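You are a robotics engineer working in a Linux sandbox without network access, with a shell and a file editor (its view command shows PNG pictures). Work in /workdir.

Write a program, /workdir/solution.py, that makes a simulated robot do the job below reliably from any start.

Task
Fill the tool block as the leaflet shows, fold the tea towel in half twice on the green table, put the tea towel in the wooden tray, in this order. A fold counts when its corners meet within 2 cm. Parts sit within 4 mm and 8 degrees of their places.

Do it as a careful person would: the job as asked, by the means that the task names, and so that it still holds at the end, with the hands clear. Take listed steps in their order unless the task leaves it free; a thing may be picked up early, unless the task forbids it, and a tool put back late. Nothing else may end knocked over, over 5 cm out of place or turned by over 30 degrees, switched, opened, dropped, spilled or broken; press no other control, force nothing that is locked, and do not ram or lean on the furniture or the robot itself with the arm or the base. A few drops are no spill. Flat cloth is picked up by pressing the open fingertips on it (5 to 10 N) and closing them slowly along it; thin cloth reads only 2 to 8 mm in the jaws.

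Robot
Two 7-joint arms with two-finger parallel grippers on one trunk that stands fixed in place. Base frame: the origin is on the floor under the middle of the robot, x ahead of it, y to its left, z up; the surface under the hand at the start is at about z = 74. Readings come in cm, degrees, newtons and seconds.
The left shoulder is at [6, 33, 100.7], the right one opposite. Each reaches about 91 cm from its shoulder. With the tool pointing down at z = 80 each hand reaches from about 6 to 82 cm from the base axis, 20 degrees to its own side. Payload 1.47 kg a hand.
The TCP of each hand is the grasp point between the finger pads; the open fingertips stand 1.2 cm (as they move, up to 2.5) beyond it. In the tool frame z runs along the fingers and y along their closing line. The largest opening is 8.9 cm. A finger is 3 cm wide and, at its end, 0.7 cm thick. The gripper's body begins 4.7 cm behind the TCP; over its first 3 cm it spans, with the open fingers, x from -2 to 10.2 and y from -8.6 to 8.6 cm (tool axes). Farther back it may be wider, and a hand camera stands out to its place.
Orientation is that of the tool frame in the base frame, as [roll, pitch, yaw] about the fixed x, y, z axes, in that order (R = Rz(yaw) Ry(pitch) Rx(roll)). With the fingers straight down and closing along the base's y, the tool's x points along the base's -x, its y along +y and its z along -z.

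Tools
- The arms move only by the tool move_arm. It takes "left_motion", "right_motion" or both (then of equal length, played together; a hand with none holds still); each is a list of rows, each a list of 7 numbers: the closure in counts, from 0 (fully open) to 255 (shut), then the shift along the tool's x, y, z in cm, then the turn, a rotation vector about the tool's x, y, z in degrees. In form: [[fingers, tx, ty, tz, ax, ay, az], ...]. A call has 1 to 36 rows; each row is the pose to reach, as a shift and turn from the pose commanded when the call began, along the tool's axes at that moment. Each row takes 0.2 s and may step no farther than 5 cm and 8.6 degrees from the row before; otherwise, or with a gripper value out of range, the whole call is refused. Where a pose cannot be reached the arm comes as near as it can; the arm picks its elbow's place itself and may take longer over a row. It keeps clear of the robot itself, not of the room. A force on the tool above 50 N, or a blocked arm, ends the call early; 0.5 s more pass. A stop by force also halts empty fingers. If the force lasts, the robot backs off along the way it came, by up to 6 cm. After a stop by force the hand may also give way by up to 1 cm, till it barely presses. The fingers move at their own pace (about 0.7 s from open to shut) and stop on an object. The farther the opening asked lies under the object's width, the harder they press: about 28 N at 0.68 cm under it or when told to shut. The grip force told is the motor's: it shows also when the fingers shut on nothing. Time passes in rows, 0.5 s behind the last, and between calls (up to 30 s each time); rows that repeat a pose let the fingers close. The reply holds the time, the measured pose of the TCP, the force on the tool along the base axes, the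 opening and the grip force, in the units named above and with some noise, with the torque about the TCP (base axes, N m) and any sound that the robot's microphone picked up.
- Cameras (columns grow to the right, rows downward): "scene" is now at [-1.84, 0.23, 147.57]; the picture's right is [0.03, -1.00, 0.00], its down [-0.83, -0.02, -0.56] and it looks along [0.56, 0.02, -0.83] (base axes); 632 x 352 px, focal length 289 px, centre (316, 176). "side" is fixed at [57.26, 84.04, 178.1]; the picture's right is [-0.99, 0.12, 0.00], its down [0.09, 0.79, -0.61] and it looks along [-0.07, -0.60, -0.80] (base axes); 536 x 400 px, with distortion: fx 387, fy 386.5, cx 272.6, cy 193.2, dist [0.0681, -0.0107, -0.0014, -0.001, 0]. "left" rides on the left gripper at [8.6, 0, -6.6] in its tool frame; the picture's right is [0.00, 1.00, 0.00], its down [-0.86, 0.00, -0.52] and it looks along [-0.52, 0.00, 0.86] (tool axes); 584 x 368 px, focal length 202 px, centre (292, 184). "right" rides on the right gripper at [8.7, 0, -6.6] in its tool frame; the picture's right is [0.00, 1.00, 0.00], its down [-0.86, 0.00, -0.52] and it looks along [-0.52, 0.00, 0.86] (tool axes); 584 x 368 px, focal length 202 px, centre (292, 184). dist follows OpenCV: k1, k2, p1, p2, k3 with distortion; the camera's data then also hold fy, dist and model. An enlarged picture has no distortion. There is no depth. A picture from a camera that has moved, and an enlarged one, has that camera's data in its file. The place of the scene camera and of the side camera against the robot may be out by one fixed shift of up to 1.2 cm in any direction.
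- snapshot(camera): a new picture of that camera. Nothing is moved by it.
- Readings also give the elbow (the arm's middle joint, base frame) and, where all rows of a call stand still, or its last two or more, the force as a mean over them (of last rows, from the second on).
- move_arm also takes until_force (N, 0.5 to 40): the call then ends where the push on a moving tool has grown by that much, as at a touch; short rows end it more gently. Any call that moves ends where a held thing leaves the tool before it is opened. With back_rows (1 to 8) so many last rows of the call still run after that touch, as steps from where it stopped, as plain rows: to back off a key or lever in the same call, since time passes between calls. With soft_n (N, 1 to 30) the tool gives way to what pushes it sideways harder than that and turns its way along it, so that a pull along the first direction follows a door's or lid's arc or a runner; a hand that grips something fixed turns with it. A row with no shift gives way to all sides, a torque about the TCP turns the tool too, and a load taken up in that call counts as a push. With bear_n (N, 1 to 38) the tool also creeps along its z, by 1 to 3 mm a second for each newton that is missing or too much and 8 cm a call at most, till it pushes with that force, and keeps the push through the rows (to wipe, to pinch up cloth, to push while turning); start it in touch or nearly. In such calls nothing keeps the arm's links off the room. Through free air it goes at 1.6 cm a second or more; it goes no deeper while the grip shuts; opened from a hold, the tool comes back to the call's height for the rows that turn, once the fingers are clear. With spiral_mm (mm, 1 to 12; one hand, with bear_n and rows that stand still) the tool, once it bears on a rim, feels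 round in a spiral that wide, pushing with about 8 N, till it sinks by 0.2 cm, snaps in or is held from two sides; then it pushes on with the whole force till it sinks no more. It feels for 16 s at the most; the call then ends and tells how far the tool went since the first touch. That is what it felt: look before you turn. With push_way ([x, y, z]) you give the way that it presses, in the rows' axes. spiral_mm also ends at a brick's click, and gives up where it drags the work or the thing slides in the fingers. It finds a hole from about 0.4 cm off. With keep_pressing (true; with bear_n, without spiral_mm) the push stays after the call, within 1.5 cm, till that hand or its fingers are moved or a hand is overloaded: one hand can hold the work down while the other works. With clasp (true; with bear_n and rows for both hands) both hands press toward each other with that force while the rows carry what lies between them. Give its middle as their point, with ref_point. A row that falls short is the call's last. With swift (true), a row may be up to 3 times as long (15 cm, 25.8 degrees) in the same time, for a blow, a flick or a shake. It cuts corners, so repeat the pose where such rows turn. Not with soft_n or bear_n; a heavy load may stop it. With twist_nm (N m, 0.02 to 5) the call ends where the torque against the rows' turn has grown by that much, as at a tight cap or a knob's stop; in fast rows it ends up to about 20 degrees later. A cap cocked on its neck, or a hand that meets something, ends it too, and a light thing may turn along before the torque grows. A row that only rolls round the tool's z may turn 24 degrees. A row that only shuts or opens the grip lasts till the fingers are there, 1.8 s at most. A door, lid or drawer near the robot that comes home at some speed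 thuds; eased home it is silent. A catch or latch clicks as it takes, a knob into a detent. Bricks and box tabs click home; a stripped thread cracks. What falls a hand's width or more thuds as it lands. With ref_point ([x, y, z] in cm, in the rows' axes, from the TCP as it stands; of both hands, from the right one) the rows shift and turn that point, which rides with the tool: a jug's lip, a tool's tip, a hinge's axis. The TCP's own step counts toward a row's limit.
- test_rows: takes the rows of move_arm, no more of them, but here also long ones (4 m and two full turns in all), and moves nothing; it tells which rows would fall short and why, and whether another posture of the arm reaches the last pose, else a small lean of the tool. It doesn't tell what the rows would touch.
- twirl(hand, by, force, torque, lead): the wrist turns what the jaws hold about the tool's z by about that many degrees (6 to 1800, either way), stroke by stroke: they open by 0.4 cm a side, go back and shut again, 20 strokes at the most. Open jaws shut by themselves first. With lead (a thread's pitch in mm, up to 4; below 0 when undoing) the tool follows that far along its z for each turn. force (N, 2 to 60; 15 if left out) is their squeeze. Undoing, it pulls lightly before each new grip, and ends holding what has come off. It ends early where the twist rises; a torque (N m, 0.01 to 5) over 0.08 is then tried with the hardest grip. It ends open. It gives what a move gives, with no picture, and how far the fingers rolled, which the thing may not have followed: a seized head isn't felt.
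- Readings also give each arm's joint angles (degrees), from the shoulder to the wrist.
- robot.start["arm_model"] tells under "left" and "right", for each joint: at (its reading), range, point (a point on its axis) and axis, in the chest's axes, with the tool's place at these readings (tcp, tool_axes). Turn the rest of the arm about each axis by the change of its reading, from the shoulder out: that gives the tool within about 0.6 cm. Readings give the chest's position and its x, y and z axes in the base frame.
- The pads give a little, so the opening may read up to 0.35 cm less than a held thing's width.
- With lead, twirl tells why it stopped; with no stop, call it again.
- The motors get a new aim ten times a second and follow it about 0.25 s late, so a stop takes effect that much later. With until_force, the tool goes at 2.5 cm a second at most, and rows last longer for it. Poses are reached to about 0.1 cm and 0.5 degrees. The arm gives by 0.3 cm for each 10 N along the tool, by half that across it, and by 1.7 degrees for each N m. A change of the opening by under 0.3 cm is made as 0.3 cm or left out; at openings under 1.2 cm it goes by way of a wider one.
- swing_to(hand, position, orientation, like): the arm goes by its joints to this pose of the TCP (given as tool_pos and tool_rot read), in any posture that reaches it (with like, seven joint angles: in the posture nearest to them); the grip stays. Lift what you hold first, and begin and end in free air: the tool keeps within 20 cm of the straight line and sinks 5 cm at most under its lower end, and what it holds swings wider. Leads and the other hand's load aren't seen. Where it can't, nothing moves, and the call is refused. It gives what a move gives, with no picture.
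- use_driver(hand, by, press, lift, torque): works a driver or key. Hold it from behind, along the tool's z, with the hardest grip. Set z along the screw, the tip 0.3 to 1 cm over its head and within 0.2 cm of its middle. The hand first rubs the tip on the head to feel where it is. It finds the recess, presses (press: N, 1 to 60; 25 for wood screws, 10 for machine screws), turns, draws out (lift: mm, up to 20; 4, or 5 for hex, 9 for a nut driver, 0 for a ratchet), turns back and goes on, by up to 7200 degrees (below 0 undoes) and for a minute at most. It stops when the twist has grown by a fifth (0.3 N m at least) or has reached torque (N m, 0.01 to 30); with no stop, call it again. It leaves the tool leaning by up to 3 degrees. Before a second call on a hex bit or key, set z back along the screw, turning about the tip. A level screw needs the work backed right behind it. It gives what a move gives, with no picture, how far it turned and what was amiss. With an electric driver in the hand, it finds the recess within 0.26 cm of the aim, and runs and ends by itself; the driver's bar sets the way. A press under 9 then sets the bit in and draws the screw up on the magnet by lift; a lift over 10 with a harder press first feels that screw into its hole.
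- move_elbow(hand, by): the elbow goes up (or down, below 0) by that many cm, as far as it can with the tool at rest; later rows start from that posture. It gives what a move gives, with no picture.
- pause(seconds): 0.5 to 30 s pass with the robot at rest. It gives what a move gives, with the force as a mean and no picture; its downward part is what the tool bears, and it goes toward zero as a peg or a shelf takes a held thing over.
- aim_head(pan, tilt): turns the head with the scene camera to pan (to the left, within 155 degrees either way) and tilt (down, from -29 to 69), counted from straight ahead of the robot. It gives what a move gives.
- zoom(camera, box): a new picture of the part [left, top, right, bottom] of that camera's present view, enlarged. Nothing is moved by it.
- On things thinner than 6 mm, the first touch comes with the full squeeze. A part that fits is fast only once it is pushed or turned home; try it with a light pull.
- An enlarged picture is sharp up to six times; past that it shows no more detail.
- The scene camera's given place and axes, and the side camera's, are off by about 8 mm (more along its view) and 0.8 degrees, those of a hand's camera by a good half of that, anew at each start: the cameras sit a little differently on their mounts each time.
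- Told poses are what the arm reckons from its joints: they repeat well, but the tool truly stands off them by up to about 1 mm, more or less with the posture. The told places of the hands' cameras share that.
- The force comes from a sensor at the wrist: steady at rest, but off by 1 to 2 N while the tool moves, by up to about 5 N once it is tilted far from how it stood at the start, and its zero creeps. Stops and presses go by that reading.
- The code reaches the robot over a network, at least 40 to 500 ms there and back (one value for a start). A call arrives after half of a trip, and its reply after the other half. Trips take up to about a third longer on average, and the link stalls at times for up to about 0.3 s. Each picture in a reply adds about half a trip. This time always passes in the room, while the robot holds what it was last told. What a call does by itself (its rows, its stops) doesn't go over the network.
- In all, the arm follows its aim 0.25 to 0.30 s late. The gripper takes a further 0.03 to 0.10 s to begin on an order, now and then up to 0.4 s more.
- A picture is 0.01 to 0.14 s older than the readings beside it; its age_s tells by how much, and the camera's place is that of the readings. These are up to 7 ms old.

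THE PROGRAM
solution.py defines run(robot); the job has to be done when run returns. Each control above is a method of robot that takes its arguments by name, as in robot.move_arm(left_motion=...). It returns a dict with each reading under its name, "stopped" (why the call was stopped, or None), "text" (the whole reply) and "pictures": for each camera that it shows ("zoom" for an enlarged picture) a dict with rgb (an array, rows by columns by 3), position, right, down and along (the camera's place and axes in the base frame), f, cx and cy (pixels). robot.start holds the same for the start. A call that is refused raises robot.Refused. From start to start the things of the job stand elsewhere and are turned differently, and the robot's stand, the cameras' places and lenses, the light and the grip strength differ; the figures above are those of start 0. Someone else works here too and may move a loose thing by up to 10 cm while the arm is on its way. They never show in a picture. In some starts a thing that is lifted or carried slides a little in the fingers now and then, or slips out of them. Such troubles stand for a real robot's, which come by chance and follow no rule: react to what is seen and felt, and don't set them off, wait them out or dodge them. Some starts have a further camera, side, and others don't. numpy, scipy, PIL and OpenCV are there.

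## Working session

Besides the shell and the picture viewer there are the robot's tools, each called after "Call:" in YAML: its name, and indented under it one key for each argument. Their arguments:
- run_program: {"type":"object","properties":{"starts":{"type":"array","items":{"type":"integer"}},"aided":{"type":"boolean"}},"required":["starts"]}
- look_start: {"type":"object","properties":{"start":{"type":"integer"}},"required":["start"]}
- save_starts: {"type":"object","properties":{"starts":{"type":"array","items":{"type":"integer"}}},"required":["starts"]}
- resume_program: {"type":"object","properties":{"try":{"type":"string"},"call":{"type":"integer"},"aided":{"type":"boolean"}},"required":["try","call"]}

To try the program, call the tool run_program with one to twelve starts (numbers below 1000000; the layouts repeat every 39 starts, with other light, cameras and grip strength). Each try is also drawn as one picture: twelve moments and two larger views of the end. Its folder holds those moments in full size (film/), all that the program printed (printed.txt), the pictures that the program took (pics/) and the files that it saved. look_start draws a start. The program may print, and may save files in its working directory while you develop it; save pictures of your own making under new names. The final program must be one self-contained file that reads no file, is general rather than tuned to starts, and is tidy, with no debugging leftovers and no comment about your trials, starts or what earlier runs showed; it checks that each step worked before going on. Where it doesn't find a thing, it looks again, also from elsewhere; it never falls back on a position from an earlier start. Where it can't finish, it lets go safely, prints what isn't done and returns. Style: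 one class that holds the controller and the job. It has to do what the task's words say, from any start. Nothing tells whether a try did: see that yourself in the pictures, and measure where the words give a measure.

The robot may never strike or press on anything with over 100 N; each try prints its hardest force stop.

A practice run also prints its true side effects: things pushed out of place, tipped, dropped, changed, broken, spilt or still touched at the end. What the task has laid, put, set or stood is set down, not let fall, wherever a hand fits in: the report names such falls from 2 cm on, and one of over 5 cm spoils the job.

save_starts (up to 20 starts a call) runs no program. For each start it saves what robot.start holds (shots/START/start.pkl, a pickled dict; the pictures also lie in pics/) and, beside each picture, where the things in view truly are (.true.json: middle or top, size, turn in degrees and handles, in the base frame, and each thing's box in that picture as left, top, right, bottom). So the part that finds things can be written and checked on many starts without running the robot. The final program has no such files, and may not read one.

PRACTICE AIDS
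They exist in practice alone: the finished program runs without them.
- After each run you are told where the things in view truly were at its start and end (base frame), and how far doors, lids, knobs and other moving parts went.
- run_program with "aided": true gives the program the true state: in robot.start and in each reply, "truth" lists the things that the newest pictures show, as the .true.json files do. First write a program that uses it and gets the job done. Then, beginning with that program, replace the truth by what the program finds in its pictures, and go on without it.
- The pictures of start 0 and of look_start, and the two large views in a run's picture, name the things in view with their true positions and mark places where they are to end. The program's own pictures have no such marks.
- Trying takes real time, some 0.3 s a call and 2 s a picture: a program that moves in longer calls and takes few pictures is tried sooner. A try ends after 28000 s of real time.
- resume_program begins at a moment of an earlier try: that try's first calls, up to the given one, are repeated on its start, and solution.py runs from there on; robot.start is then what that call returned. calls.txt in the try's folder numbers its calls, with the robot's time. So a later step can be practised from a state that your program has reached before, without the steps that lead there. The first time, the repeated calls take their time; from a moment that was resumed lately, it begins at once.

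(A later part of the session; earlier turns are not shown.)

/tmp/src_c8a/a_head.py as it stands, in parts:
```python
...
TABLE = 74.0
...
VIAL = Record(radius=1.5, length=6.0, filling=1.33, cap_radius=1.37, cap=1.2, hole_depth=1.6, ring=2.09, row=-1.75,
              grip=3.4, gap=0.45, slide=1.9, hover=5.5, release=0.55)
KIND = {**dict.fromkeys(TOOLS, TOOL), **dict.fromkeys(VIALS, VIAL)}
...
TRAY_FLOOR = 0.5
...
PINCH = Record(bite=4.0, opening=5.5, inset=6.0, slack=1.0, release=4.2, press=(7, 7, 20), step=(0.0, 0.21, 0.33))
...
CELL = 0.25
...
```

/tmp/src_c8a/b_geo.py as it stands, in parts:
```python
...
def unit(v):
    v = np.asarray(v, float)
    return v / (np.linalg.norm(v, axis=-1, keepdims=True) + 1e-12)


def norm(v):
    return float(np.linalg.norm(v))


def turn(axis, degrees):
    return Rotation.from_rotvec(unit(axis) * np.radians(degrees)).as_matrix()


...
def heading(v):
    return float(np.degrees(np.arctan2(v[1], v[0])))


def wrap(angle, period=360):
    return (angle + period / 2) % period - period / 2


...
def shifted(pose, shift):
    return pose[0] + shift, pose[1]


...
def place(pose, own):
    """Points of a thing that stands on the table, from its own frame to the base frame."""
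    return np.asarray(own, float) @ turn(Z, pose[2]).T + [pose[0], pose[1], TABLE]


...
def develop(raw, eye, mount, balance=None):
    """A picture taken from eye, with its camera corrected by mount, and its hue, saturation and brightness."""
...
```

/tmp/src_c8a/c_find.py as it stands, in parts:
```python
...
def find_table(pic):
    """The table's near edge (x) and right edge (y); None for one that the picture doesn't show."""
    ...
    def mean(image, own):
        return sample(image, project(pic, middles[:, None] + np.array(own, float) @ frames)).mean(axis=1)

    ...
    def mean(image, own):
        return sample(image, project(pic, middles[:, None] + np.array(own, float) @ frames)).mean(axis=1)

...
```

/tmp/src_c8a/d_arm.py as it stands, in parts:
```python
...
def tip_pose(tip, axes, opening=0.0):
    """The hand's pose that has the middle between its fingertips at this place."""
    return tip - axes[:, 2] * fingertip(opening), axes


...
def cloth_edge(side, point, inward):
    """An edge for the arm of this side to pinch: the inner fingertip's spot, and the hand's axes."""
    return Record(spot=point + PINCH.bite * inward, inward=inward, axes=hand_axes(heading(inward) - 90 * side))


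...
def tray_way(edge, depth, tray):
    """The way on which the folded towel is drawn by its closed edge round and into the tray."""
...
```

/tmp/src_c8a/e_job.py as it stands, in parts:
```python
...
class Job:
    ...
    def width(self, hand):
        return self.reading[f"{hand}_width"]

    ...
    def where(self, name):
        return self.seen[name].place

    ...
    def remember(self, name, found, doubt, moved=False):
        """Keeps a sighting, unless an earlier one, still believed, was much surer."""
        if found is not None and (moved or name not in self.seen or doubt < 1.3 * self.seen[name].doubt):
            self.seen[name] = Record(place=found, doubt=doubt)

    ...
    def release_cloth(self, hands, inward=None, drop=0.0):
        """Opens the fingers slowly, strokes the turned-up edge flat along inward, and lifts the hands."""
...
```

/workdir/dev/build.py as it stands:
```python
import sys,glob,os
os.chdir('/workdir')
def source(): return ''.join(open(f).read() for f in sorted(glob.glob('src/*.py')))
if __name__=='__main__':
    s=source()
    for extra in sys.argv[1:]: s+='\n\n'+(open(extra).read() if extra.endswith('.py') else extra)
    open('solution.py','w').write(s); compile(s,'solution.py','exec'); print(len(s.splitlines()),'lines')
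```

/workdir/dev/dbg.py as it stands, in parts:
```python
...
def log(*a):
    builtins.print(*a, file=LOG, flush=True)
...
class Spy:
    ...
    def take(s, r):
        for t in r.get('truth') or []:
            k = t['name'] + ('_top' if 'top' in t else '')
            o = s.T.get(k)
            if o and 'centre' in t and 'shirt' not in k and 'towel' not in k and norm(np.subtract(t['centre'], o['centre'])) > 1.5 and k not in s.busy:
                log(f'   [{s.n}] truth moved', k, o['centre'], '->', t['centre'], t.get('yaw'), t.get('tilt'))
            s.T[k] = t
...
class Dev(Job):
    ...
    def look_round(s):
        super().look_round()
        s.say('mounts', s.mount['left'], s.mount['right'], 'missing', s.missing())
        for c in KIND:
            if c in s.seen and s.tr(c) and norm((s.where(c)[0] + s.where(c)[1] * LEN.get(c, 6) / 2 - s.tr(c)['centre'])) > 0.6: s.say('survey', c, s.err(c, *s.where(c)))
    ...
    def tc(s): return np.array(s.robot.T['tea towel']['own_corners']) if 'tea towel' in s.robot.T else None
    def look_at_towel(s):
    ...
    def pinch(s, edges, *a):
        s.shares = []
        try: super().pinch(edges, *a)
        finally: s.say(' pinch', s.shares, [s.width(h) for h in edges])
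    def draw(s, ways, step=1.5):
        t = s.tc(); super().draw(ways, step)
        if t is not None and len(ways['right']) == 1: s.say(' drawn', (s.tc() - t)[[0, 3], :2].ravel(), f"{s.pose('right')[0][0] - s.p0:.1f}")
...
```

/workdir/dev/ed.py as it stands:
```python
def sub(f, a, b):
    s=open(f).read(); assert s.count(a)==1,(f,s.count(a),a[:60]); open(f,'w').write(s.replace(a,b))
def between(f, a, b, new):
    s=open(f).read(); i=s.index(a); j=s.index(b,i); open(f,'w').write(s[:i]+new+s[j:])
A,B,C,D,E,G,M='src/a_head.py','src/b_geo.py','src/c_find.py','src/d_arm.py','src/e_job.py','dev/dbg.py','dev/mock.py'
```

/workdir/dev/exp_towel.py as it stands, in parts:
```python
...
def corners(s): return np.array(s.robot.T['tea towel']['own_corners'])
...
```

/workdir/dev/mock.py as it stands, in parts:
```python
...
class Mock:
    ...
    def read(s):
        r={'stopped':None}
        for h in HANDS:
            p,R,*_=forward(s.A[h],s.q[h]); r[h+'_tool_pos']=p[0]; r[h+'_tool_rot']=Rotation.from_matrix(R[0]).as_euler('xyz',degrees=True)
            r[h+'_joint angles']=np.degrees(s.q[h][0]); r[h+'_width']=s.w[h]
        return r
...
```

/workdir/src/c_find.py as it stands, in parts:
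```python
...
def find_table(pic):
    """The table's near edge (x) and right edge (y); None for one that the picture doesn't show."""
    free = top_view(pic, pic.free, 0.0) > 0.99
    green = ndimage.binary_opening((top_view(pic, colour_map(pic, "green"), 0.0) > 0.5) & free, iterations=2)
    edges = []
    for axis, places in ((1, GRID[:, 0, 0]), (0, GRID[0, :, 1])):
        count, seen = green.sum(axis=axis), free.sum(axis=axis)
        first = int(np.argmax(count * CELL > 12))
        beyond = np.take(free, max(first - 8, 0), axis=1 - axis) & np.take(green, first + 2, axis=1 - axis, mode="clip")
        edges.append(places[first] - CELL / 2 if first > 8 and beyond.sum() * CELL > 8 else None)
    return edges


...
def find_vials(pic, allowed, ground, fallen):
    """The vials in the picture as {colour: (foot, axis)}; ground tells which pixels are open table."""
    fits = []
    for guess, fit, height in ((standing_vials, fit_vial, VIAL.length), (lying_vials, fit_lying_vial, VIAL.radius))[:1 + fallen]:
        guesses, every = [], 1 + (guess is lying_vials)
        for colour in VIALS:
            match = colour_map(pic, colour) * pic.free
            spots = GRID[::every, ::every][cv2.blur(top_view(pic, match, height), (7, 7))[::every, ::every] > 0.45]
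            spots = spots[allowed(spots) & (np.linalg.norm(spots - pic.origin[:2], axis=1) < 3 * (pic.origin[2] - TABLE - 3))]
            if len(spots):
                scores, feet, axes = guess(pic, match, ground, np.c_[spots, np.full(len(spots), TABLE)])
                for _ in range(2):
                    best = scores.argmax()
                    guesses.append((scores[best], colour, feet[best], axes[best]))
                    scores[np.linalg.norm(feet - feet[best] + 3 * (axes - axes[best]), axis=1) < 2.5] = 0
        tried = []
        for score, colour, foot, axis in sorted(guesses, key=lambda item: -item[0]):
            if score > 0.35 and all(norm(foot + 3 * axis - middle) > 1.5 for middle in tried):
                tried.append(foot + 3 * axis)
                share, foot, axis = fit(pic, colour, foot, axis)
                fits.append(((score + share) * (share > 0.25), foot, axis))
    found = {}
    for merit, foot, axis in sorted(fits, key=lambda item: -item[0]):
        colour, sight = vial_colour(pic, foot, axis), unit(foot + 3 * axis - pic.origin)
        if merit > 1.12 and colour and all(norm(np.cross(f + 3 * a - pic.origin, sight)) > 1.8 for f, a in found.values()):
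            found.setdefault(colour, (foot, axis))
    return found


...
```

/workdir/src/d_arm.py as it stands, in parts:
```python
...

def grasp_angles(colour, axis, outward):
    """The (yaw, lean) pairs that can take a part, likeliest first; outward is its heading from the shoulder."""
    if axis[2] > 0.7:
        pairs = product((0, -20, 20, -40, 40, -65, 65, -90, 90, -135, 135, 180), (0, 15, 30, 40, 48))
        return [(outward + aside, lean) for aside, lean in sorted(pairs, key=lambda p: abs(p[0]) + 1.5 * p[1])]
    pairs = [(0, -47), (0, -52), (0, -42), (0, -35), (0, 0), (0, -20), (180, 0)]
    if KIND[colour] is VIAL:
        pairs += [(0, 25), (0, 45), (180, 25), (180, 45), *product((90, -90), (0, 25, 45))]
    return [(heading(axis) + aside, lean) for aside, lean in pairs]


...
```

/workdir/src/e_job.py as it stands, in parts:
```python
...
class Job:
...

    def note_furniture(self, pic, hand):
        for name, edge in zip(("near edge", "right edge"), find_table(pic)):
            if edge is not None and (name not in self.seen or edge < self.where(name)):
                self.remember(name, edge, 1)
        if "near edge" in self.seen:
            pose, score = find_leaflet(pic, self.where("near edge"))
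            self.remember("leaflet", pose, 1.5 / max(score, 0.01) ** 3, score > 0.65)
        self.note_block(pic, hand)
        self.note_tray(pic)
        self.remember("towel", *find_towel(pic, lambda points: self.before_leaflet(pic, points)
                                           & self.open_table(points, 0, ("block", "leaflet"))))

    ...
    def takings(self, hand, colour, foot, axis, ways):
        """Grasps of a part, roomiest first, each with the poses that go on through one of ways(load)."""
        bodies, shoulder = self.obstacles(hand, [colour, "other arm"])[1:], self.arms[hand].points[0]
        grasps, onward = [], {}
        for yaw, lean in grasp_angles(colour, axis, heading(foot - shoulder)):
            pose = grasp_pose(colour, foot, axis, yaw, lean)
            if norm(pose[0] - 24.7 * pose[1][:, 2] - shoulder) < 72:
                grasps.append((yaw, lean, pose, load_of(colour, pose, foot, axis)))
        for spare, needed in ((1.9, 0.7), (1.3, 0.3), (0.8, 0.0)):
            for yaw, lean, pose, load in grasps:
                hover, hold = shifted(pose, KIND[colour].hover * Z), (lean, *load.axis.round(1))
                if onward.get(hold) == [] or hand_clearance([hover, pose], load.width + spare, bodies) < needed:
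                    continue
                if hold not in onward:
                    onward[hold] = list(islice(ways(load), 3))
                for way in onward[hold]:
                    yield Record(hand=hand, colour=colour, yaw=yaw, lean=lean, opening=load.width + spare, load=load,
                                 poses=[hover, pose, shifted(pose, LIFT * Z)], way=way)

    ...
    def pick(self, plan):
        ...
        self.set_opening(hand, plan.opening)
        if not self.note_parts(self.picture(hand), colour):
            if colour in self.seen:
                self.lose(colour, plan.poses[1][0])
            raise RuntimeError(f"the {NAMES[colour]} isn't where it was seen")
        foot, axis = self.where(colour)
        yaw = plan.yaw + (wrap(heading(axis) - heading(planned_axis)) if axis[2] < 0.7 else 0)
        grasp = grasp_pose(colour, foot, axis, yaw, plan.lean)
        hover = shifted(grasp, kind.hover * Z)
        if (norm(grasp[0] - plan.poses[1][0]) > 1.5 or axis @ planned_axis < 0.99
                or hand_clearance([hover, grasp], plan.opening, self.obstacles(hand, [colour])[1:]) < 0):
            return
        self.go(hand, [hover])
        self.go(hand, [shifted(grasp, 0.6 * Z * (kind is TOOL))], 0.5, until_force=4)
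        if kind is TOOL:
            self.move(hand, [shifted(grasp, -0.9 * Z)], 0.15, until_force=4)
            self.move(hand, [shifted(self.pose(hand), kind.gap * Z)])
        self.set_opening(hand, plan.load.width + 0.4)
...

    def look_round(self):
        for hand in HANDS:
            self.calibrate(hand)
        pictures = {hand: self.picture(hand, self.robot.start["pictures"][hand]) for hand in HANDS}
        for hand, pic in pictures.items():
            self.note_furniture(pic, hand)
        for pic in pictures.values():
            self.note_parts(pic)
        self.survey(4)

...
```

```bash
cd /workdir && cat > /tmp/p1.py <<'E'
exec(open('dev/ed.py').read())
sub(C,'''        count, seen = green.sum(axis=axis), free.sum(axis=axis)
        first = int(np.argmax(count * CELL > 12))
''','''        first = int(np.argmax(green.sum(axis=axis) * CELL > 12))
''')
sub(C,"< 3 * (pic.origin[2] - TABLE - 3))]","< 3 * (pic.origin[2] - TABLE - 6))]")
sub(E,'''    def note_furniture(self, pic, hand):
        for name, edge in zip(("near edge", "right edge"), find_table(pic)):
            if edge is not None and (name not in self.seen or edge < self.where(name)):
                self.remember(name, edge, 1)
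''','''    def note_edges(self, pic, doubt):
        """Notes the table's edges; green that begins well inside a known edge begins behind something."""
        for name, edge in zip(("near edge", "right edge"), find_table(pic)):
            if edge is not None and (name not in self.seen or edge < self.where(name) + self.seen[name].doubt):
                self.remember(name, edge, doubt)

    def note_furniture(self, pic, hand):
        self.note_edges(pic, 0.3)
''')
sub(E,'''    def look_round(self):
''','''    def look_round(self):
        scene = self.robot.start["pictures"]["scene"]
        self.note_edges(develop(scene, np.array(scene["position"]), np.zeros(6)), 6)
''')
sub(E,'''                hover, hold = shifted(pose, KIND[colour].hover * Z), (lean, *load.axis.round(1))''','''                hover, hold = hover_pose(colour, pose), (lean, *load.axis.round(1))''')
sub(E,'''        hover = shifted(grasp, kind.hover * Z)
''','''        hover = hover_pose(colour, grasp)
''')
sub(D,'''def grasp_angles(''','''def hover_pose(colour, grasp):
    """The pose above a grasp from which the part is looked at, high enough to show a vial's cap from above."""
    kind = KIND[colour]
    return shifted(grasp, (kind.hover + (kind is VIAL) * np.clip(8 * grasp[1][2, 2] + 7.5, 0, 2.5)) * Z)


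def grasp_angles(''')
E
python /tmp/p1.py; cat > dev/exp_c.py <<'E'
def setup(s):
    s.robot.take(s.robot.snapshot(camera='scene'))
    t = s.robot.T; tb = t['green table_top']['top']; W = t['wooden tray_top']
    s.remember('near edge', tb[0] - 39, 1); s.remember('right edge', tb[1] - 59, 1)
    s.remember('tray', np.array([*W['top'][:2], W['yaw'] + 90]), 100)
    s.remember('towel', np.array([*t['tea towel']['centre'][:2], 90]), 100)
    B = t.get('tool block')
    if B: s.remember('block', np.array([*B['centre'][:2], B['yaw'], 0]), 1)
def f1(v): return '(' + ' '.join(f'{x:.1f}' for x in v) + ')'
def spread(s, tag):
    t = s.tc(); p, R = s.pose('right'); F = turn(Z, heading(R[:, 1]))
    log(tag, f"w {s.width('right')} h {p[2] - 2.5 - TABLE:.1f} yaw {heading(R[:, 1]):.0f}", f1((t[0] - p * (1, 1, 0) - TABLE * Z) @ F), '|', *[f1((q - t[0]) @ F) for q in t[1:]], f'MAX {max(norm(a - b) for a in t for b in t):.2f}')
def own(s, tag):
    r = s.robot.snapshot(camera='right'); s.robot.take(r); cv2.imwrite(f'z_{tag}.png', r['pictures']['right']['rgb'][..., ::-1]); spread(s, tag)
def far_edge(s, corners, at=.47):
    sides = np.roll(corners, -1, axis=0) - corners
    first = np.argmax((sides @ (X + Y) > 0) * np.linalg.norm(sides, axis=1))
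    inward, point = np.cross(Z, unit(sides[first])), corners[first] + at * sides[first]
    return cloth_edge(-1, point, inward), 2 * (corners.mean(axis=0) - point) @ inward
def MAIN(s):
    setup(s); c = s.look_at_towel(); edge, depth = far_edge(s, c)
    way = tray_way(edge, depth, s.where('tray'))
    s.pinch({'right': edge}, {'right': way}, c, 2); own(s, 'pinch')
    for k, pose in enumerate(way):
        s.draw({'right': [pose]}); own(s, f'{k}')
    s.release_cloth(['right']); own(s, 'end'); s.look_at_towel()
E
python dev/build.py dev/dbg.py dev/exp_c.py dev/resume.py; tail -n +30 runs/031_start7831/calls.txt | head -8 | cut -c1-150
```

```text
2160 lines
30 77.4 s move_arm
31 79.8 s move_arm
32 81.3 s move_arm
33 82.7 s move_arm
34 85.3 s move_arm
35 85.5 s snapshot
36 90.1 s move_arm
37 90.3 s snapshot
```

Call:
resume_program:
  try: "031_start7831"
  call: 35
  aided: true

```text
start 7831: the program ran to its end; ended at 103 s after 11 calls; force stops 0; side effects: tea towel is still touched; picture: runs/036_start7831/film.png
truly, at the start (base frame, cm): tool block middle [56.7, 27.6, 76.0], turned -86.0 degrees; little spade middle [36.3, 23.6, 74.7], turned -178.0 degrees; little rake middle [25.8, 26.4, 74.7], turned 170.0 degrees; little tamper middle [41.8, 18.1, 74.7], turned 173.0 degrees; little brush middle [31.5, 24.3, 74.7], turned 175.0 degrees; little dibber middle [46.9, 26.0, 74.7], turned 179.0 degrees; gravel vial middle [61.7, -0.4, 77.0], turned -83.0 degrees; sand vial middle [56.6, -10.2, 77.0], turned 167.0 degrees; charcoal vial middle [57.9, -15.8, 77.0], turned 168.0 degrees; chalk vial middle [75.0, -10.1, 77.0], turned -41.0 degrees; bark vial middle [67.8, -5.2, 77.0], turned -10.0 degrees; tea towel middle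 [38.1, -13.9, 74.1], its own corners [[24.5, -35.2, 74.1], [52.5, -33.8, 74.1], [51.1, 6.5, 74.1], [23.0, 5.1, 74.1]], 100% lying open; green table top [61.5, -10.0, 74.0], turned 90.0 degrees; wooden tray top [49.6, -47.1, 74.5], turned 90.0 degrees; tool block leaflet middle [77.8, 25.1, 87.3], turned -98.0 degrees; wooden tray middle [49.6, -47.1, 75.4], turned -90.0 degrees
truly, at the end (base frame, cm): tool block middle [56.7, 27.6, 76.0], turned -86.0 degrees; little spade middle [36.3, 23.6, 74.7], turned -178.0 degrees; little rake middle [25.8, 26.4, 74.7], turned 170.0 degrees; little tamper middle [41.8, 18.1, 74.7], turned 173.0 degrees; little brush middle [31.5, 24.3, 74.7], turned 175.0 degrees; little dibber middle [46.9, 26.0, 74.7], turned 179.0 degrees; gravel vial middle [61.7, -0.4, 77.0], turned -83.0 degrees; sand vial middle [56.6, -10.2, 77.0], turned 167.0 degrees; charcoal vial middle [57.9, -15.8, 77.0], turned 168.0 degrees; chalk vial middle [75.0, -10.1, 77.0], turned -41.0 degrees; bark vial middle [67.8, -5.2, 77.0], turned -10.0 degrees; tea towel middle [36.6, -24.9, 75.0], its own corners [[30.9, -34.8, 74.1], [31.1, -34.5, 74.3], [30.8, -35.3, 74.4], [31.1, -34.0, 75.5]], 23% lying open; green table top [61.5, -10.0, 74.0], turned 90.0 degrees; wooden tray top [49.9, -47.9, 74.5], turned 92.0 degrees; wooden tray middle [49.9, -47.9, 75.4], turned -88.0 degrees; folded yellow t-shirt middle [46.5, 66.8, 77.1], turned -89.0 degrees
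```

```bash
cd /workdir && cat runs/036_start7831/log.txt | cut -c1-200; cat runs/036_start7831/calls.txt | tail -14
```

```text
[3 p2 t88] towel folds 2 sides [14.5 20.8 14.8 20.8] miss [0.3 0.4 0.2] [ 0.  -0.4  0.3] [0.4 0.9 1.7] MAX 1.96 tray err [ 0.2 -0.2  0. ] off [ 11.9 -23.5]
[8 p3 t102]  pinch [0.52] [0.44]
pinch w 0.44 h 0.1 yaw 0 (-10.7 -9.1 0.1) | (0.3 0.3 0.2) (0.1 -0.5 0.6) (0.3 0.5 1.3) MAX 1.42
Traceback (most recent call last):
  File "solution.py", line 2112, in run
    MAIN(job)
    ~~~~^^^^^
  File "solution.py", line 2144, in MAIN
    s.draw({'right': [pose]}); own(s, f'{k}')
    ~~~~~~^^^^^^^^^^^^^^^^^^^
  File "solution.py", line 2107, in draw
    if t is not None and len(ways['right']) == 1: s.say(' drawn', (s.tc() - t)[[0, 3], :2].ravel(), f"{s.pose('right')[0][0] - s.p0:.1f}")
                                                                                                                               ^^^^
AttributeError: 'Dev' object has no attribute 'p0'

[10 p4 t103] END real 69 cpu 2
33 82.7 s move_arm
34 85.3 s move_arm
35 85.5 s snapshot
36 85.8 s snapshot
37 86.2 s snapshot
38 87.7 s move_arm
39 87.9 s snapshot
40 92.7 s move_arm
41 92.9 s snapshot
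42 94.8 s move_arm
43 97.0 s move_arm
44 101.6 s move_arm
45 101.8 s snapshot
46 103.3 s move_arm
```

```bash
cd /workdir && sed -i "s/if t is not None and len(ways\['right'\]) == 1: s.say(' drawn'/if t is not None and len(ways) == 2 and len(ways['right']) == 1: s.say(' drawn'/" dev/dbg.py && python dev/build.py dev/dbg.py dev/exp_c.py dev/resume.py
```

```text
2160 lines
```

Call:
resume_program:
  try: "031_start7831"
  call: 35
  aided: true

```text
start 7831: the program ran to its end; ended at 144 s after 43 calls; force stops 0; side effects: none; picture: runs/037_start7831/film.png
truly, at the start (base frame, cm): tool block middle [56.7, 27.6, 76.0], turned -86.0 degrees; little spade middle [36.3, 23.6, 74.7], turned -178.0 degrees; little rake middle [25.8, 26.4, 74.7], turned 170.0 degrees; little tamper middle [41.8, 18.1, 74.7], turned 173.0 degrees; little brush middle [31.5, 24.3, 74.7], turned 175.0 degrees; little dibber middle [46.9, 26.0, 74.7], turned 179.0 degrees; gravel vial middle [61.7, -0.4, 77.0], turned -83.0 degrees; sand vial middle [56.6, -10.2, 77.0], turned 167.0 degrees; charcoal vial middle [57.9, -15.8, 77.0], turned 168.0 degrees; chalk vial middle [75.0, -10.1, 77.0], turned -41.0 degrees; bark vial middle [67.8, -5.2, 77.0], turned -10.0 degrees; tea towel middle [38.1, -13.9, 74.1], its own corners [[24.5, -35.2, 74.1], [52.5, -33.8, 74.1], [51.1, 6.5, 74.1], [23.0, 5.1, 74.1]], 100% lying open; green table top [61.5, -10.0, 74.0], turned 90.0 degrees; wooden tray top [49.6, -47.1, 74.5], turned 90.0 degrees; tool block leaflet middle [77.8, 25.1, 87.3], turned -98.0 degrees; wooden tray middle [49.6, -47.1, 75.4], turned -90.0 degrees
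truly, at the end (base frame, cm): tool block middle [56.7, 27.6, 76.0], turned -86.0 degrees; little spade middle [36.3, 23.6, 74.7], turned -178.0 degrees; little rake middle [25.8, 26.4, 74.7], turned 170.0 degrees; little tamper middle [41.8, 18.1, 74.7], turned 173.0 degrees; little brush middle [31.5, 24.3, 74.7], turned 175.0 degrees; little dibber middle [46.9, 26.0, 74.7], turned 179.0 degrees; gravel vial middle [61.7, -0.4, 77.0], turned -83.0 degrees; sand vial middle [56.6, -10.2, 77.0], turned 167.0 degrees; charcoal vial middle [57.9, -15.8, 77.0], turned 168.0 degrees; chalk vial middle [75.0, -10.1, 77.0], turned -41.0 degrees; bark vial middle [67.8, -5.2, 77.0], turned -10.0 degrees; tea towel middle [51.2, -48.5, 75.1], its own corners [[40.9, -42.6, 74.6], [41.2, -43.0, 74.8], [40.0, -43.8, 74.6], [42.5, -43.1, 75.5]], 27% lying open; green table top [61.5, -10.0, 74.0], turned 90.0 degrees; wooden tray top [49.9, -47.9, 74.5], turned 92.0 degrees; folded yellow t-shirt middle [46.5, 66.8, 77.1], turned -89.0 degrees; folded yellow t-shirt middle [46.8, 67.2, 75.0], turned -91.0 degrees
```

```bash
cd /workdir && cat runs/037_start7831/log.txt | cut -c1-200; cd runs/037_start7831; python - <<'E'
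import cv2,numpy as np
ims=[cv2.imread(f'z_{k}.png')[:300,92:492] for k in ['pinch',0,1,3,5,7,9,10,11,12,'end']]; ims.append(ims[0]*0)
cv2.imwrite('/workdir/view/a.png',np.vstack([np.hstack(ims[i:i+4]) for i in (0,4,8)]))
E
```

```text
[3 p2 t88] towel folds 2 sides [14.8 21.3 14.8 20.8] miss [0.3 0.4 0.2] [ 0.  -0.4  0.3] [0.4 0.9 1.7] MAX 1.96 tray err [ 0.2 -0.2  0. ] off [ 11.9 -23.5]
[8 p3 t106]  pinch [0.66] [0.63]
pinch w 0.63 h 0.2 yaw 1 (-11.0 -8.8 0.1) | (0.3 0.4 0.2) (-0.0 -0.4 0.7) (0.2 0.6 1.2) MAX 1.36
0 w 0.33 h 1.5 yaw 2 (-9.5 -8.7 0.1) | (0.1 0.4 0.2) (-0.2 -0.5 0.3) (-0.3 1.2 1.0) MAX 1.84
1 w 0.33 h 3.5 yaw -8 (-8.4 -9.6 0.1) | (0.1 0.4 0.2) (0.2 -0.4 0.3) (-0.1 1.6 0.7) MAX 2.04
2 w 0.33 h 4.4 yaw -18 (-7.4 -9.9 0.1) | (0.1 0.4 0.2) (0.1 -0.4 0.3) (-0.4 1.8 0.7) MAX 2.24
3 w 0.33 h 5.4 yaw -28 (-6.3 -10.1 0.1) | (0.1 0.4 0.2) (0.2 -0.4 0.3) (-0.5 1.9 0.6) MAX 2.37
4 w 0.33 h 5.9 yaw -38 (-5.3 -10.1 0.1) | (0.0 0.3 0.2) (0.1 -0.4 0.3) (-0.6 1.9 0.5) MAX 2.48
5 w 0.33 h 6.0 yaw -48 (-4.9 -10.2 0.1) | (0.1 0.4 0.2) (0.1 -0.3 0.3) (-0.6 2.0 0.6) MAX 2.49
6 w 0.33 h 5.9 yaw -58 (-4.8 -10.3 0.1) | (-0.0 0.4 0.2) (0.1 -0.4 0.3) (-0.7 2.0 0.6) MAX 2.58
7 w 0.33 h 5.9 yaw -68 (-5.8 -10.0 0.1) | (0.1 0.4 0.2) (0.2 -0.4 0.3) (-0.6 2.1 0.5) MAX 2.57
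8 w 0.33 h 5.9 yaw -78 (-6.8 -9.6 0.1) | (0.1 0.4 0.2) (0.1 -0.3 0.3) (-0.4 2.1 0.5) MAX 2.52
9 w 0.33 h 5.9 yaw -88 (-7.2 -9.4 0.1) | (0.1 0.3 0.2) (0.2 -0.4 0.3) (-0.3 2.0 0.5) MAX 2.48
10 w 0.33 h 6.0 yaw -88 (-8.5 -9.1 0.7) | (-0.2 0.4 1.0) (0.3 -0.8 1.6) (-0.5 1.7 1.6) MAX 2.62
11 w 0.33 h 4.3 yaw -88 (-9.5 -8.9 0.6) | (0.4 0.3 0.2) (1.2 -0.9 0.0) (0.5 1.6 0.8) MAX 2.74
12 w 0.33 h 2.5 yaw -88 (-9.8 -9.0 0.6) | (0.4 0.3 0.2) (1.2 -0.9 0.0) (0.6 1.6 0.9) MAX 2.75
end w 4.25 h 9.5 yaw -88 (-10.0 -9.0 0.6) | (0.4 0.3 0.2) (1.2 -0.9 0.0) (0.6 1.6 0.9) MAX 2.75
[42 p19 t144] towel folds 2 sides [21.  15.8 22.3 14.2] miss [ 0.3 -0.4  0.2] [-0.9 -1.2  0. ] [ 1.6 -0.5  0.9] MAX 2.75 tray err [ 0.6 -0.4  0. ] off [-1.3  0.6]
[42 p19 t144] END real 208 cpu 2
```

View /workdir/view/a.png

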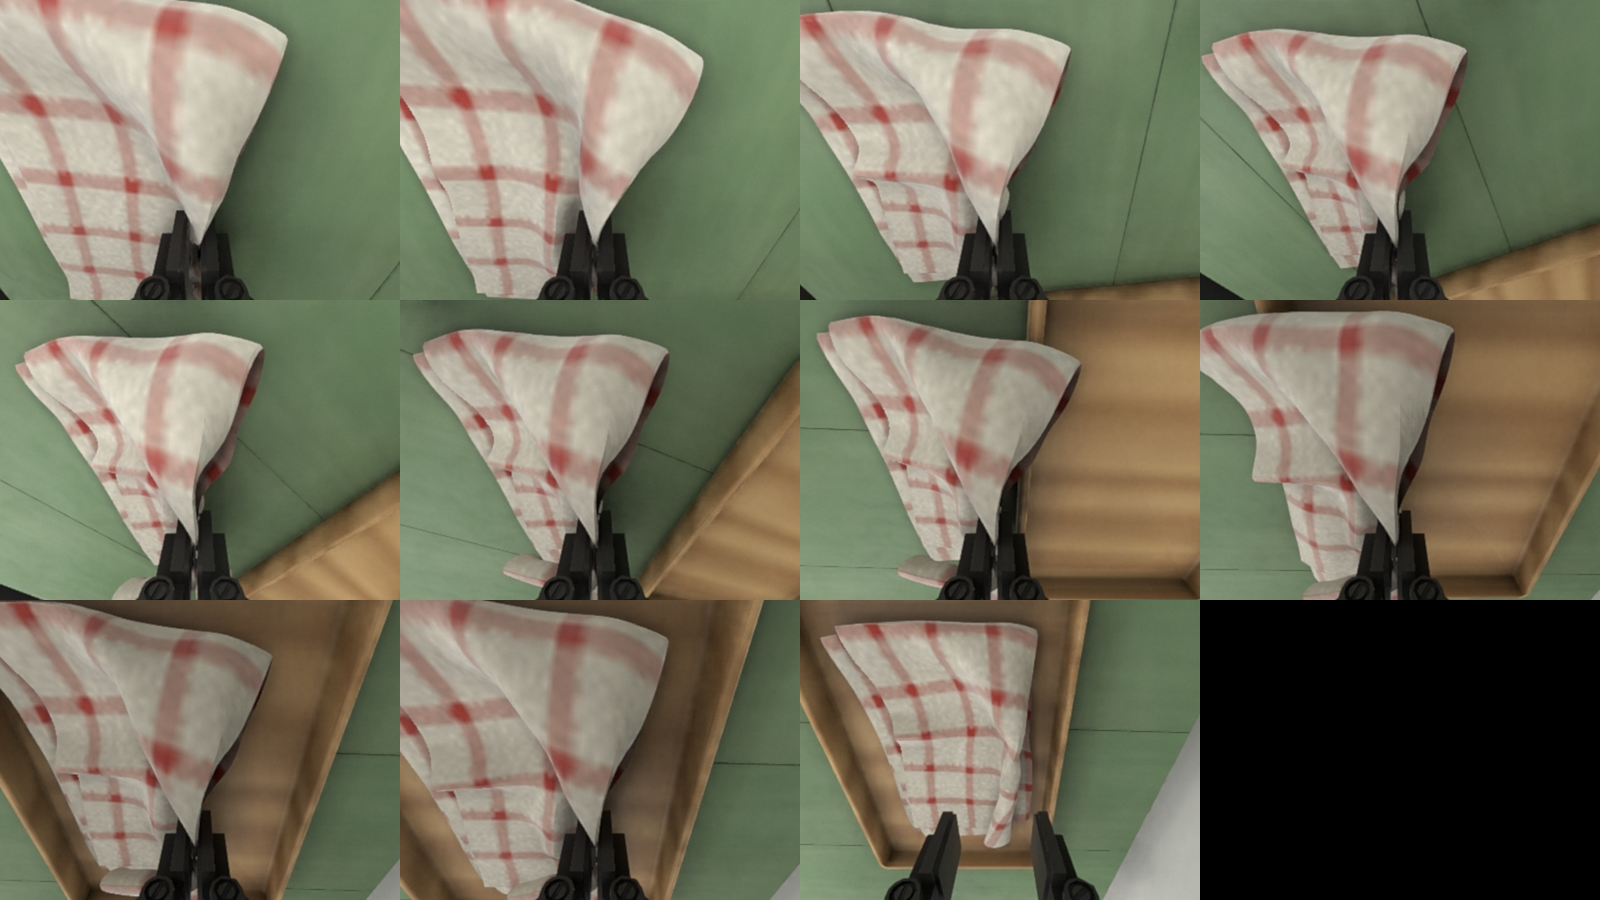

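```bash
cd /workdir && python - <<'E'
s=open('dev/exp_c.py').read()
s=s[:s.index('def MAIN')]+'''
def hang_way(edge, depth, tray, V):
    middle, onward = place(tray, (0, 0, 0)), turn(Z, wrap(tray[2], 180)) @ -Y
    L = depth - PINCH.bite; axes = turn(Z, wrap(heading(onward) - heading(-edge.inward))) @ edge.axes
    tail0, tail1 = edge.spot + L * edge.inward, middle - onward * depth / 2 + TRAY_FLOOR * Z
    up = [tip_pose(tail0 - a * L * edge.inward + b * L * Z, edge.axes) for a, b in V['up']]
    top = [tip_pose(tail1 + V['down'][0][0] * L * onward + (V['up'][-1][1] * L) * Z, axes)]
    return up + top + [tip_pose(tail1 + a * L * onward + b * L * Z, axes) for a, b in V['down']]
def sheet(tags):
    ims = [cv2.imread(f'z_{k}.png')[:300, 92:492] for k in tags]; ims += [ims[0] * 0] * (-len(ims) % 4)
    cv2.imwrite('sheet.png', cv2.resize(np.vstack([np.hstack(ims[i:i + 4]) for i in range(0, len(ims), 4)]), None, fx=.7, fy=.7, interpolation=cv2.INTER_AREA))
def MAIN(s):
    setup(s); c = s.look_at_towel(); edge, depth = far_edge(s, c, V.get('at', .47))
    way = hang_way(edge, depth, s.where('tray'), V)
    s.pinch({'right': edge}, {'right': way}, c, 2); own(s, 'pinch')
    for k, pose in enumerate(way):
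        s.draw({'right': [pose]}); own(s, f'{k}')
    s.release_cloth(['right']); own(s, 'end'); s.look_at_towel(); sheet(['pinch', *range(len(way)), 'end'])
'''
open('dev/exp_c.py','w').write(s)
E
python dev/build.py dev/dbg.py dev/exp_c.py "V=dict(up=[(.85,.35),(.55,.72),(.15,1.0),(0,1.5)],down=[(-.1,1.15),(.3,.92),(.65,.62),(.9,.35),(1,.2)])" dev/resume.py
```

```text
2173 lines
```

Call:
resume_program:
  try: "031_start7831"
  call: 35
  aided: true

```text
start 7831: the program ran to its end; ended at 139 s after 37 calls; force stops 0; side effects: none; picture: runs/038_start7831/film.png
truly, at the start (base frame, cm): tool block middle [56.7, 27.6, 76.0], turned -86.0 degrees; little spade middle [36.3, 23.6, 74.7], turned -178.0 degrees; little rake middle [25.8, 26.4, 74.7], turned 170.0 degrees; little tamper middle [41.8, 18.1, 74.7], turned 173.0 degrees; little brush middle [31.5, 24.3, 74.7], turned 175.0 degrees; little dibber middle [46.9, 26.0, 74.7], turned 179.0 degrees; gravel vial middle [61.7, -0.4, 77.0], turned -83.0 degrees; sand vial middle [56.6, -10.2, 77.0], turned 167.0 degrees; charcoal vial middle [57.9, -15.8, 77.0], turned 168.0 degrees; chalk vial middle [75.0, -10.1, 77.0], turned -41.0 degrees; bark vial middle [67.8, -5.2, 77.0], turned -10.0 degrees; tea towel middle [38.1, -13.9, 74.1], its own corners [[24.5, -35.2, 74.1], [52.5, -33.8, 74.1], [51.1, 6.5, 74.1], [23.0, 5.1, 74.1]], 100% lying open; green table top [61.5, -10.0, 74.0], turned 90.0 degrees; wooden tray top [49.6, -47.1, 74.5], turned 90.0 degrees; tool block leaflet middle [77.8, 25.1, 87.3], turned -98.0 degrees; wooden tray middle [49.6, -47.1, 75.4], turned -90.0 degrees
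truly, at the end (base frame, cm): tool block middle [56.7, 27.6, 76.0], turned -86.0 degrees; little spade middle [36.3, 23.6, 74.7], turned -178.0 degrees; little rake middle [25.8, 26.4, 74.7], turned 170.0 degrees; little tamper middle [41.8, 18.1, 74.7], turned 173.0 degrees; little brush middle [31.5, 24.3, 74.7], turned 175.0 degrees; little dibber middle [46.9, 26.0, 74.7], turned 179.0 degrees; gravel vial middle [61.7, -0.4, 77.0], turned -83.0 degrees; sand vial middle [56.6, -10.2, 77.0], turned 167.0 degrees; charcoal vial middle [57.9, -15.8, 77.0], turned 168.0 degrees; chalk vial middle [75.0, -10.1, 77.0], turned -41.0 degrees; bark vial middle [67.8, -5.2, 77.0], turned -10.0 degrees; tea towel middle [49.9, -46.7, 75.5], its own corners [[41.2, -44.6, 74.6], [41.1, -41.0, 74.7], [40.9, -40.0, 74.7], [40.8, -42.7, 75.8]], 24% lying open; green table top [61.5, -10.0, 74.0], turned 90.0 degrees; wooden tray top [49.9, -47.9, 74.5], turned 92.0 degrees; folded yellow t-shirt middle [46.5, 66.8, 77.1], turned -89.0 degrees; folded yellow t-shirt middle [46.8, 67.2, 75.0], turned -91.0 degrees
```

```bash
cd /workdir && cat > dev/last.sh <<'E'
#!/bin/bash
d=$(ls -d runs/* | tail -1); echo $d; sed -E 's/ +/ /g; s/\[ /[/g; s/ \]/]/g;s/([ (\[-])0\./\1./g' $d/log.txt | cut -c1-170; cp $d/sheet.png view/a.png 2>/dev/null
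E
chmod +x dev/last.sh; dev/last.sh
```

```text
runs/038_start7831
[3 p2 t88] towel folds 2 sides [14.5 21. 14.8 20.8] miss [.3 .4 .2] [. -.4 .3] [.4 .9 1.7] MAX 1.96 tray err [.2 -.2 .] off [11.9 -23.5]
[8 p3 t101] pinch [.63] [.85]
pinch w .85 h .3 yaw 1 (-12.8 -8.5 .1) | (.2 .4 .2) (-.1 -.4 .4) (1.1 1.3 1.1) MAX 2.20
0 w .33 h 2.7 yaw 1 (-11.3 -7.9 .1) | (.2 .4 .2) (-.2 -.4 .3) (1.2 .8 1.0) MAX 1.97
1 w .33 h 7.6 yaw 1 (-9.0 -8.0 .1) | (.2 .4 .2) (-.2 -.4 .3) (1.4 .4 .5) MAX 1.80
2 w .33 h 10.5 yaw 1 (-4.8 -8.4 .1) | (.1 .4 .2) (-.3 -.3 .3) (.7 .6 .9) MAX 1.47
3 w .33 h 15.9 yaw 1 (4.8 -6.4 2.4) | (-3.1 -1.0 .3) (-6.8 -1.6 .3) (-7.9 -.2 3.2) MAX 8.53
4 w .33 h 16.3 yaw -88 (4.8 -5.4 2.6) | (-3.2 -1.9 .3) (-6.9 -2.5 .4) (-7.9 -1.0 3.3) MAX 8.66
5 w .33 h 12.7 yaw -88 (4.7 -5.5 .6) | (-2.9 -.7 .0) (-6.0 -1.6 .0) (-6.1 -1.7 2.4) MAX 6.74
6 w .33 h 10.2 yaw -88 (.4 -6.3 .6) | (-3.1 -.7 .0) (-5.7 -1.0 .0) (-3.2 -.7 .5) MAX 5.82
7 w .33 h 7.0 yaw -88 (-3.4 -7.3 .6) | (-3.5 -.7 .0) (-5.8 -.7 .0) (-3.8 -1.0 .6) MAX 5.87
8 w .33 h 4.1 yaw -88 (-5.9 -8.5 .6) | (-3.6 -.3 .0) (-5.4 -.5 .0) (-2.6 -.6 1.2) MAX 5.45
9 w .33 h 2.6 yaw -88 (-7.2 -8.8 .6) | (-3.6 .1 .1) (-4.5 -.0 .1) (-1.8 -.2 1.4) MAX 4.51
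end w 4.22 h 9.5 yaw -88 (-7.2 -8.7 .6) | (-3.6 .0 .1) (-4.6 -.1 .1) (-1.9 -.3 1.2) MAX 4.61
[36 p16 t138] towel folds 2 sides [18.8 16.5 19.3 16.3] miss [-.1 3.6 .1] [-.3 4.6 .1] [-.4 1.9 1.2] MAX 4.61 tray err [.4 . .] off [-. -1.2]
[36 p16 t138] END real 180 cpu 1
```

View /workdir/view/a.png

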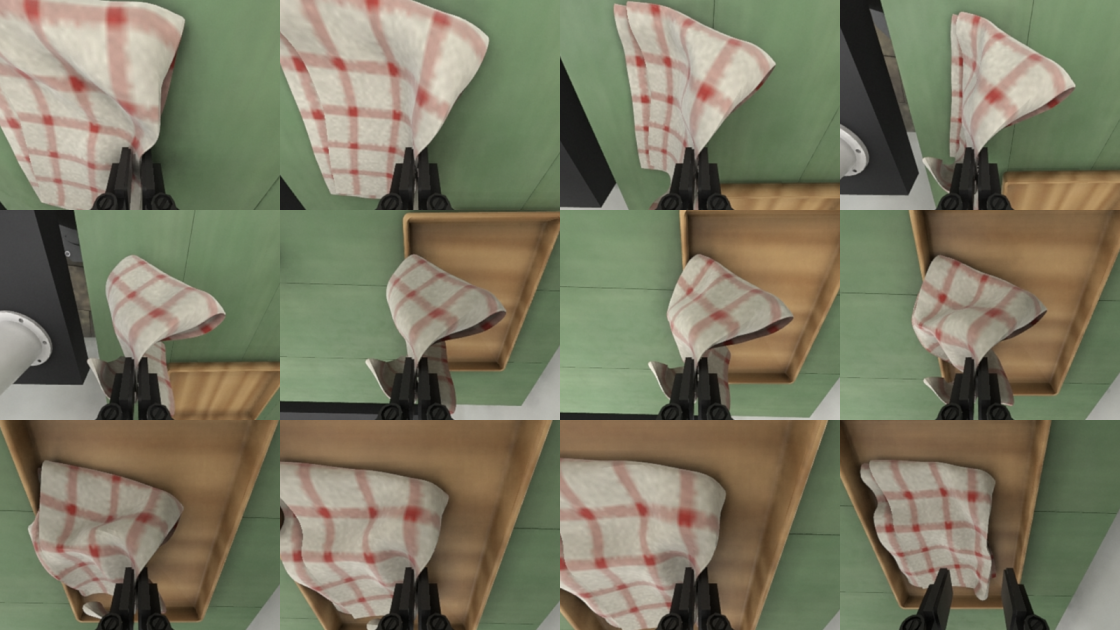

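```bash
cd /workdir && python - <<'E'
s=open('dev/exp_c.py').read()
s=s[:s.index('def MAIN')]+'''
def right_edge(s, c, inset):
    nr, fr, fl, nl = c; inward = unit(nl + fl - nr - fr); away = np.cross(inward, Z)
    point = nr + inset * away
    return cloth_edge(1, point, inward), 2 * (c.mean(axis=0) - point) @ inward, (c.mean(axis=0) - point) @ away
def hang_way(edge, depth, off, tray, V):
    middle, onward = place(tray, (0, 0, 0)), turn(Z, wrap(tray[2], 180)) @ X * V.get('way', 1)
    L = depth - PINCH.bite; spin = turn(Z, wrap(heading(onward) - heading(-edge.inward))); axes = spin @ edge.axes
    tail0, tail1 = edge.spot + L * edge.inward, middle - onward * (depth / 2 + V.get('back', .5)) + TRAY_FLOOR * Z - spin @ np.cross(edge.inward, Z) * off
    up = [tip_pose(tail0 - a * L * edge.inward + b * L * Z, edge.axes) for a, b in V['up']]
    top = [tip_pose(tail1 + V['down'][0][0] * L * onward + (V['up'][-1][1] * L) * Z, axes)]
    return up + top + [tip_pose(tail1 + a * L * onward + b * L * Z, axes) for a, b in V['down']], onward
def MAIN(s):
    PINCH.press = (7, 7, V.get('press', 20)); PINCH.step = (0, .21, V.get('step', .4))
    setup(s); c = s.look_at_towel(); edge, depth, off = right_edge(s, c, V.get('inset', 6))
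    way, onward = hang_way(edge, depth, off, s.where('tray'), V)
    s.pinch({'right': edge}, {'right': way}, c, 2); own(s, 'pinch')
    for k, pose in enumerate(way):
        s.draw({'right': [pose]}); own(s, f'{k}')
    s.release_cloth(['right'], onward, V.get('drop', .5)); own(s, 'end'); s.look_at_towel(); own(s, 'look'); sheet(['pinch', *range(len(way)), 'end', 'look'])
'''
open('dev/exp_c.py','w').write(s)
E
python dev/build.py dev/dbg.py dev/exp_c.py "V=dict(press=12,up=[(.9,.3),(.6,.7),(.3,1.3)],down=[(0,1.1),(.35,.85),(.7,.55),(.92,.28),(1,.12)])" dev/resume.py; sed -n 36,39p runs/031_start7801/calls.txt
```

```text
2186 lines
36 94.1 s move_arm
37 94.2 s snapshot
38 98.9 s move_arm
39 99.0 s snapshot
```

Call:
resume_program:
  try: "031_start7801"
  call: 37
  aided: true

```text
start 7801: the program ran to its end; ended at 161 s after 44 calls; force stops 0; side effects: none; picture: runs/039_start7801/film.png
truly, at the start (base frame, cm): tool block middle [61.5, 37.5, 76.0], turned -90.0 degrees; little spade middle [40.7, 29.3, 74.7], turned 171.0 degrees; little rake middle [31.8, 28.1, 74.7], turned 173.0 degrees; little tamper middle [45.3, 33.1, 74.7], turned -180.0 degrees; little brush middle [36.1, 31.4, 74.7], turned -180.0 degrees; little dibber middle [50.0, 26.7, 74.7], turned 167.0 degrees; gravel vial middle [78.3, -8.0, 77.0], turned -59.0 degrees; sand vial middle [63.2, -1.7, 77.0], turned -170.0 degrees; charcoal vial middle [73.3, -16.1, 77.0], turned 92.0 degrees; chalk vial middle [69.7, 6.3, 77.0], turned 8.0 degrees; bark vial middle [69.9, -1.0, 77.0], turned 100.0 degrees; tea towel middle [43.7, -1.8, 74.1], its own corners [[27.3, -21.0, 74.1], [55.3, -23.5, 74.1], [59.4, 16.6, 74.1], [31.4, 19.1, 74.1]], 100% lying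 open; green table top [66.5, 0.0, 74.0], turned 90.0 degrees; wooden tray top [46.1, -38.9, 74.5], turned 99.0 degrees
truly, at the end (base frame, cm): tool block middle [61.5, 37.5, 76.0], turned -90.0 degrees; little spade middle [40.7, 29.3, 74.7], turned 171.0 degrees; little rake middle [31.8, 28.1, 74.7], turned 173.0 degrees; little tamper middle [45.3, 33.1, 74.7], turned -180.0 degrees; little brush middle [36.1, 31.4, 74.7], turned -180.0 degrees; little dibber middle [50.0, 26.7, 74.7], turned 167.0 degrees; gravel vial middle [78.3, -8.0, 77.0], turned -59.0 degrees; sand vial middle [63.2, -1.7, 77.0], turned -170.0 degrees; charcoal vial middle [73.3, -16.1, 77.0], turned 92.0 degrees; chalk vial middle [69.7, 6.3, 77.0], turned 8.0 degrees; bark vial middle [69.9, -1.0, 77.0], turned 100.0 degrees; tea towel middle [46.3, -40.4, 75.0], its own corners [[56.8, -45.2, 74.6], [57.2, -43.7, 74.6], [57.2, -44.2, 74.7], [57.0, -44.3, 75.7]], 27% lying open; green table top [66.5, 0.0, 74.0], turned 90.0 degrees; wooden tray top [46.1, -38.9, 74.5], turned 99.0 degrees; wooden tray middle [46.1, -38.9, 75.4], turned -81.0 degrees; folded yellow t-shirt middle [51.5, 76.8, 77.1], turned -89.0 degrees
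```

```bash
cd /workdir && dev/last.sh
```

```text
runs/039_start7801
[3 p2 t96] towel folds 2 sides [14.7 20.6 14.7 20.7] miss [.3 .2 .2] [-.4 -.2 .3] [.2 .5 1.2] MAX 1.32 tray err [.8 .2 -1.] off [3.6 -27.7]
[5 p2 t105] swing right [-2. -1. . -. 1. 1. -1.]
[14 p3 t122] pinch [-.32, -.11, .33] [.43]
pinch w .43 h .3 yaw 82 (-1.9 4.4 .6) | (.4 .1 1.1) (.1 .4 1.6) (2.1 .2 4.1) MAX 4.61
0 w .43 h 4.3 yaw 83 (-1.2 5.1 4.1) | (.1 -.2 1.4) (-.0 .2 1.7) (1.8 -.2 4.3) MAX 4.68
1 w .43 h 11.2 yaw 83 (-1.2 5.2 11.0) | (.2 -.2 1.3) (-.0 .1 1.7) (1.9 -.3 4.3) MAX 4.73
2 w .43 h 21.0 yaw 83 (-1.2 5.1 20.7) | (.2 -.2 1.3) (.1 .2 1.7) (2.1 -.2 4.3) MAX 4.81
3 w .41 h 21.3 yaw -172 (-1.3 5.1 20.6) | (.4 -.1 1.1) (.1 .3 1.3) (2.4 .1 4.6) MAX 5.20
4 w .41 h 18.3 yaw -172 (-1.3 5.1 17.6) | (.3 -.0 1.1) (.0 .3 1.2) (2.2 -.0 4.6) MAX 5.11
5 w .41 h 14.2 yaw -172 (-1.4 5.0 13.5) | (.4 .0 1.1) (.2 .4 1.3) (2.3 .2 4.6) MAX 5.17
6 w .41 h 9.4 yaw -172 (-1.4 4.9 8.7) | (.3 .1 1.2) (.0 .3 1.4) (2.1 .2 4.6) MAX 5.04
7 w .41 h 4.8 yaw -172 (-4.3 5.9 1.3) | (3.0 -1.0 4.2) (2.8 -.7 4.4) (4.8 -.8 7.6) MAX 9.04
8 w .41 h 2.4 yaw -172 (-3.2 6.0 1.3) | (1.8 -1.1 1.7) (1.6 -.8 2.0) (3.6 -.9 5.1) MAX 6.31
end w 4.15 h 9.5 yaw -172 (-.5 6.4 .6) | (-.6 -1.4 .0) (-.5 -.9 .1) (-.3 -.9 1.1) MAX 1.55
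[40 p14 t158] swing right [-. -. . . . -. -.]
[42 p15 t160] towel folds 2 sides [20.8 12.1 21.7 16.] miss [.4 1.5 .] [.4 1. .1] [.2 .9 1.1] MAX 1.55 tray err [1. . .] off [. 1.5]
look w .0 h 24.4 yaw 90 (-33.4 -21.5 .6) | (1.5 -.4 .0) (1.0 -.4 .1) (.9 -.2 1.1) MAX 1.55
[43 p16 t160] END real 187 cpu 4
```

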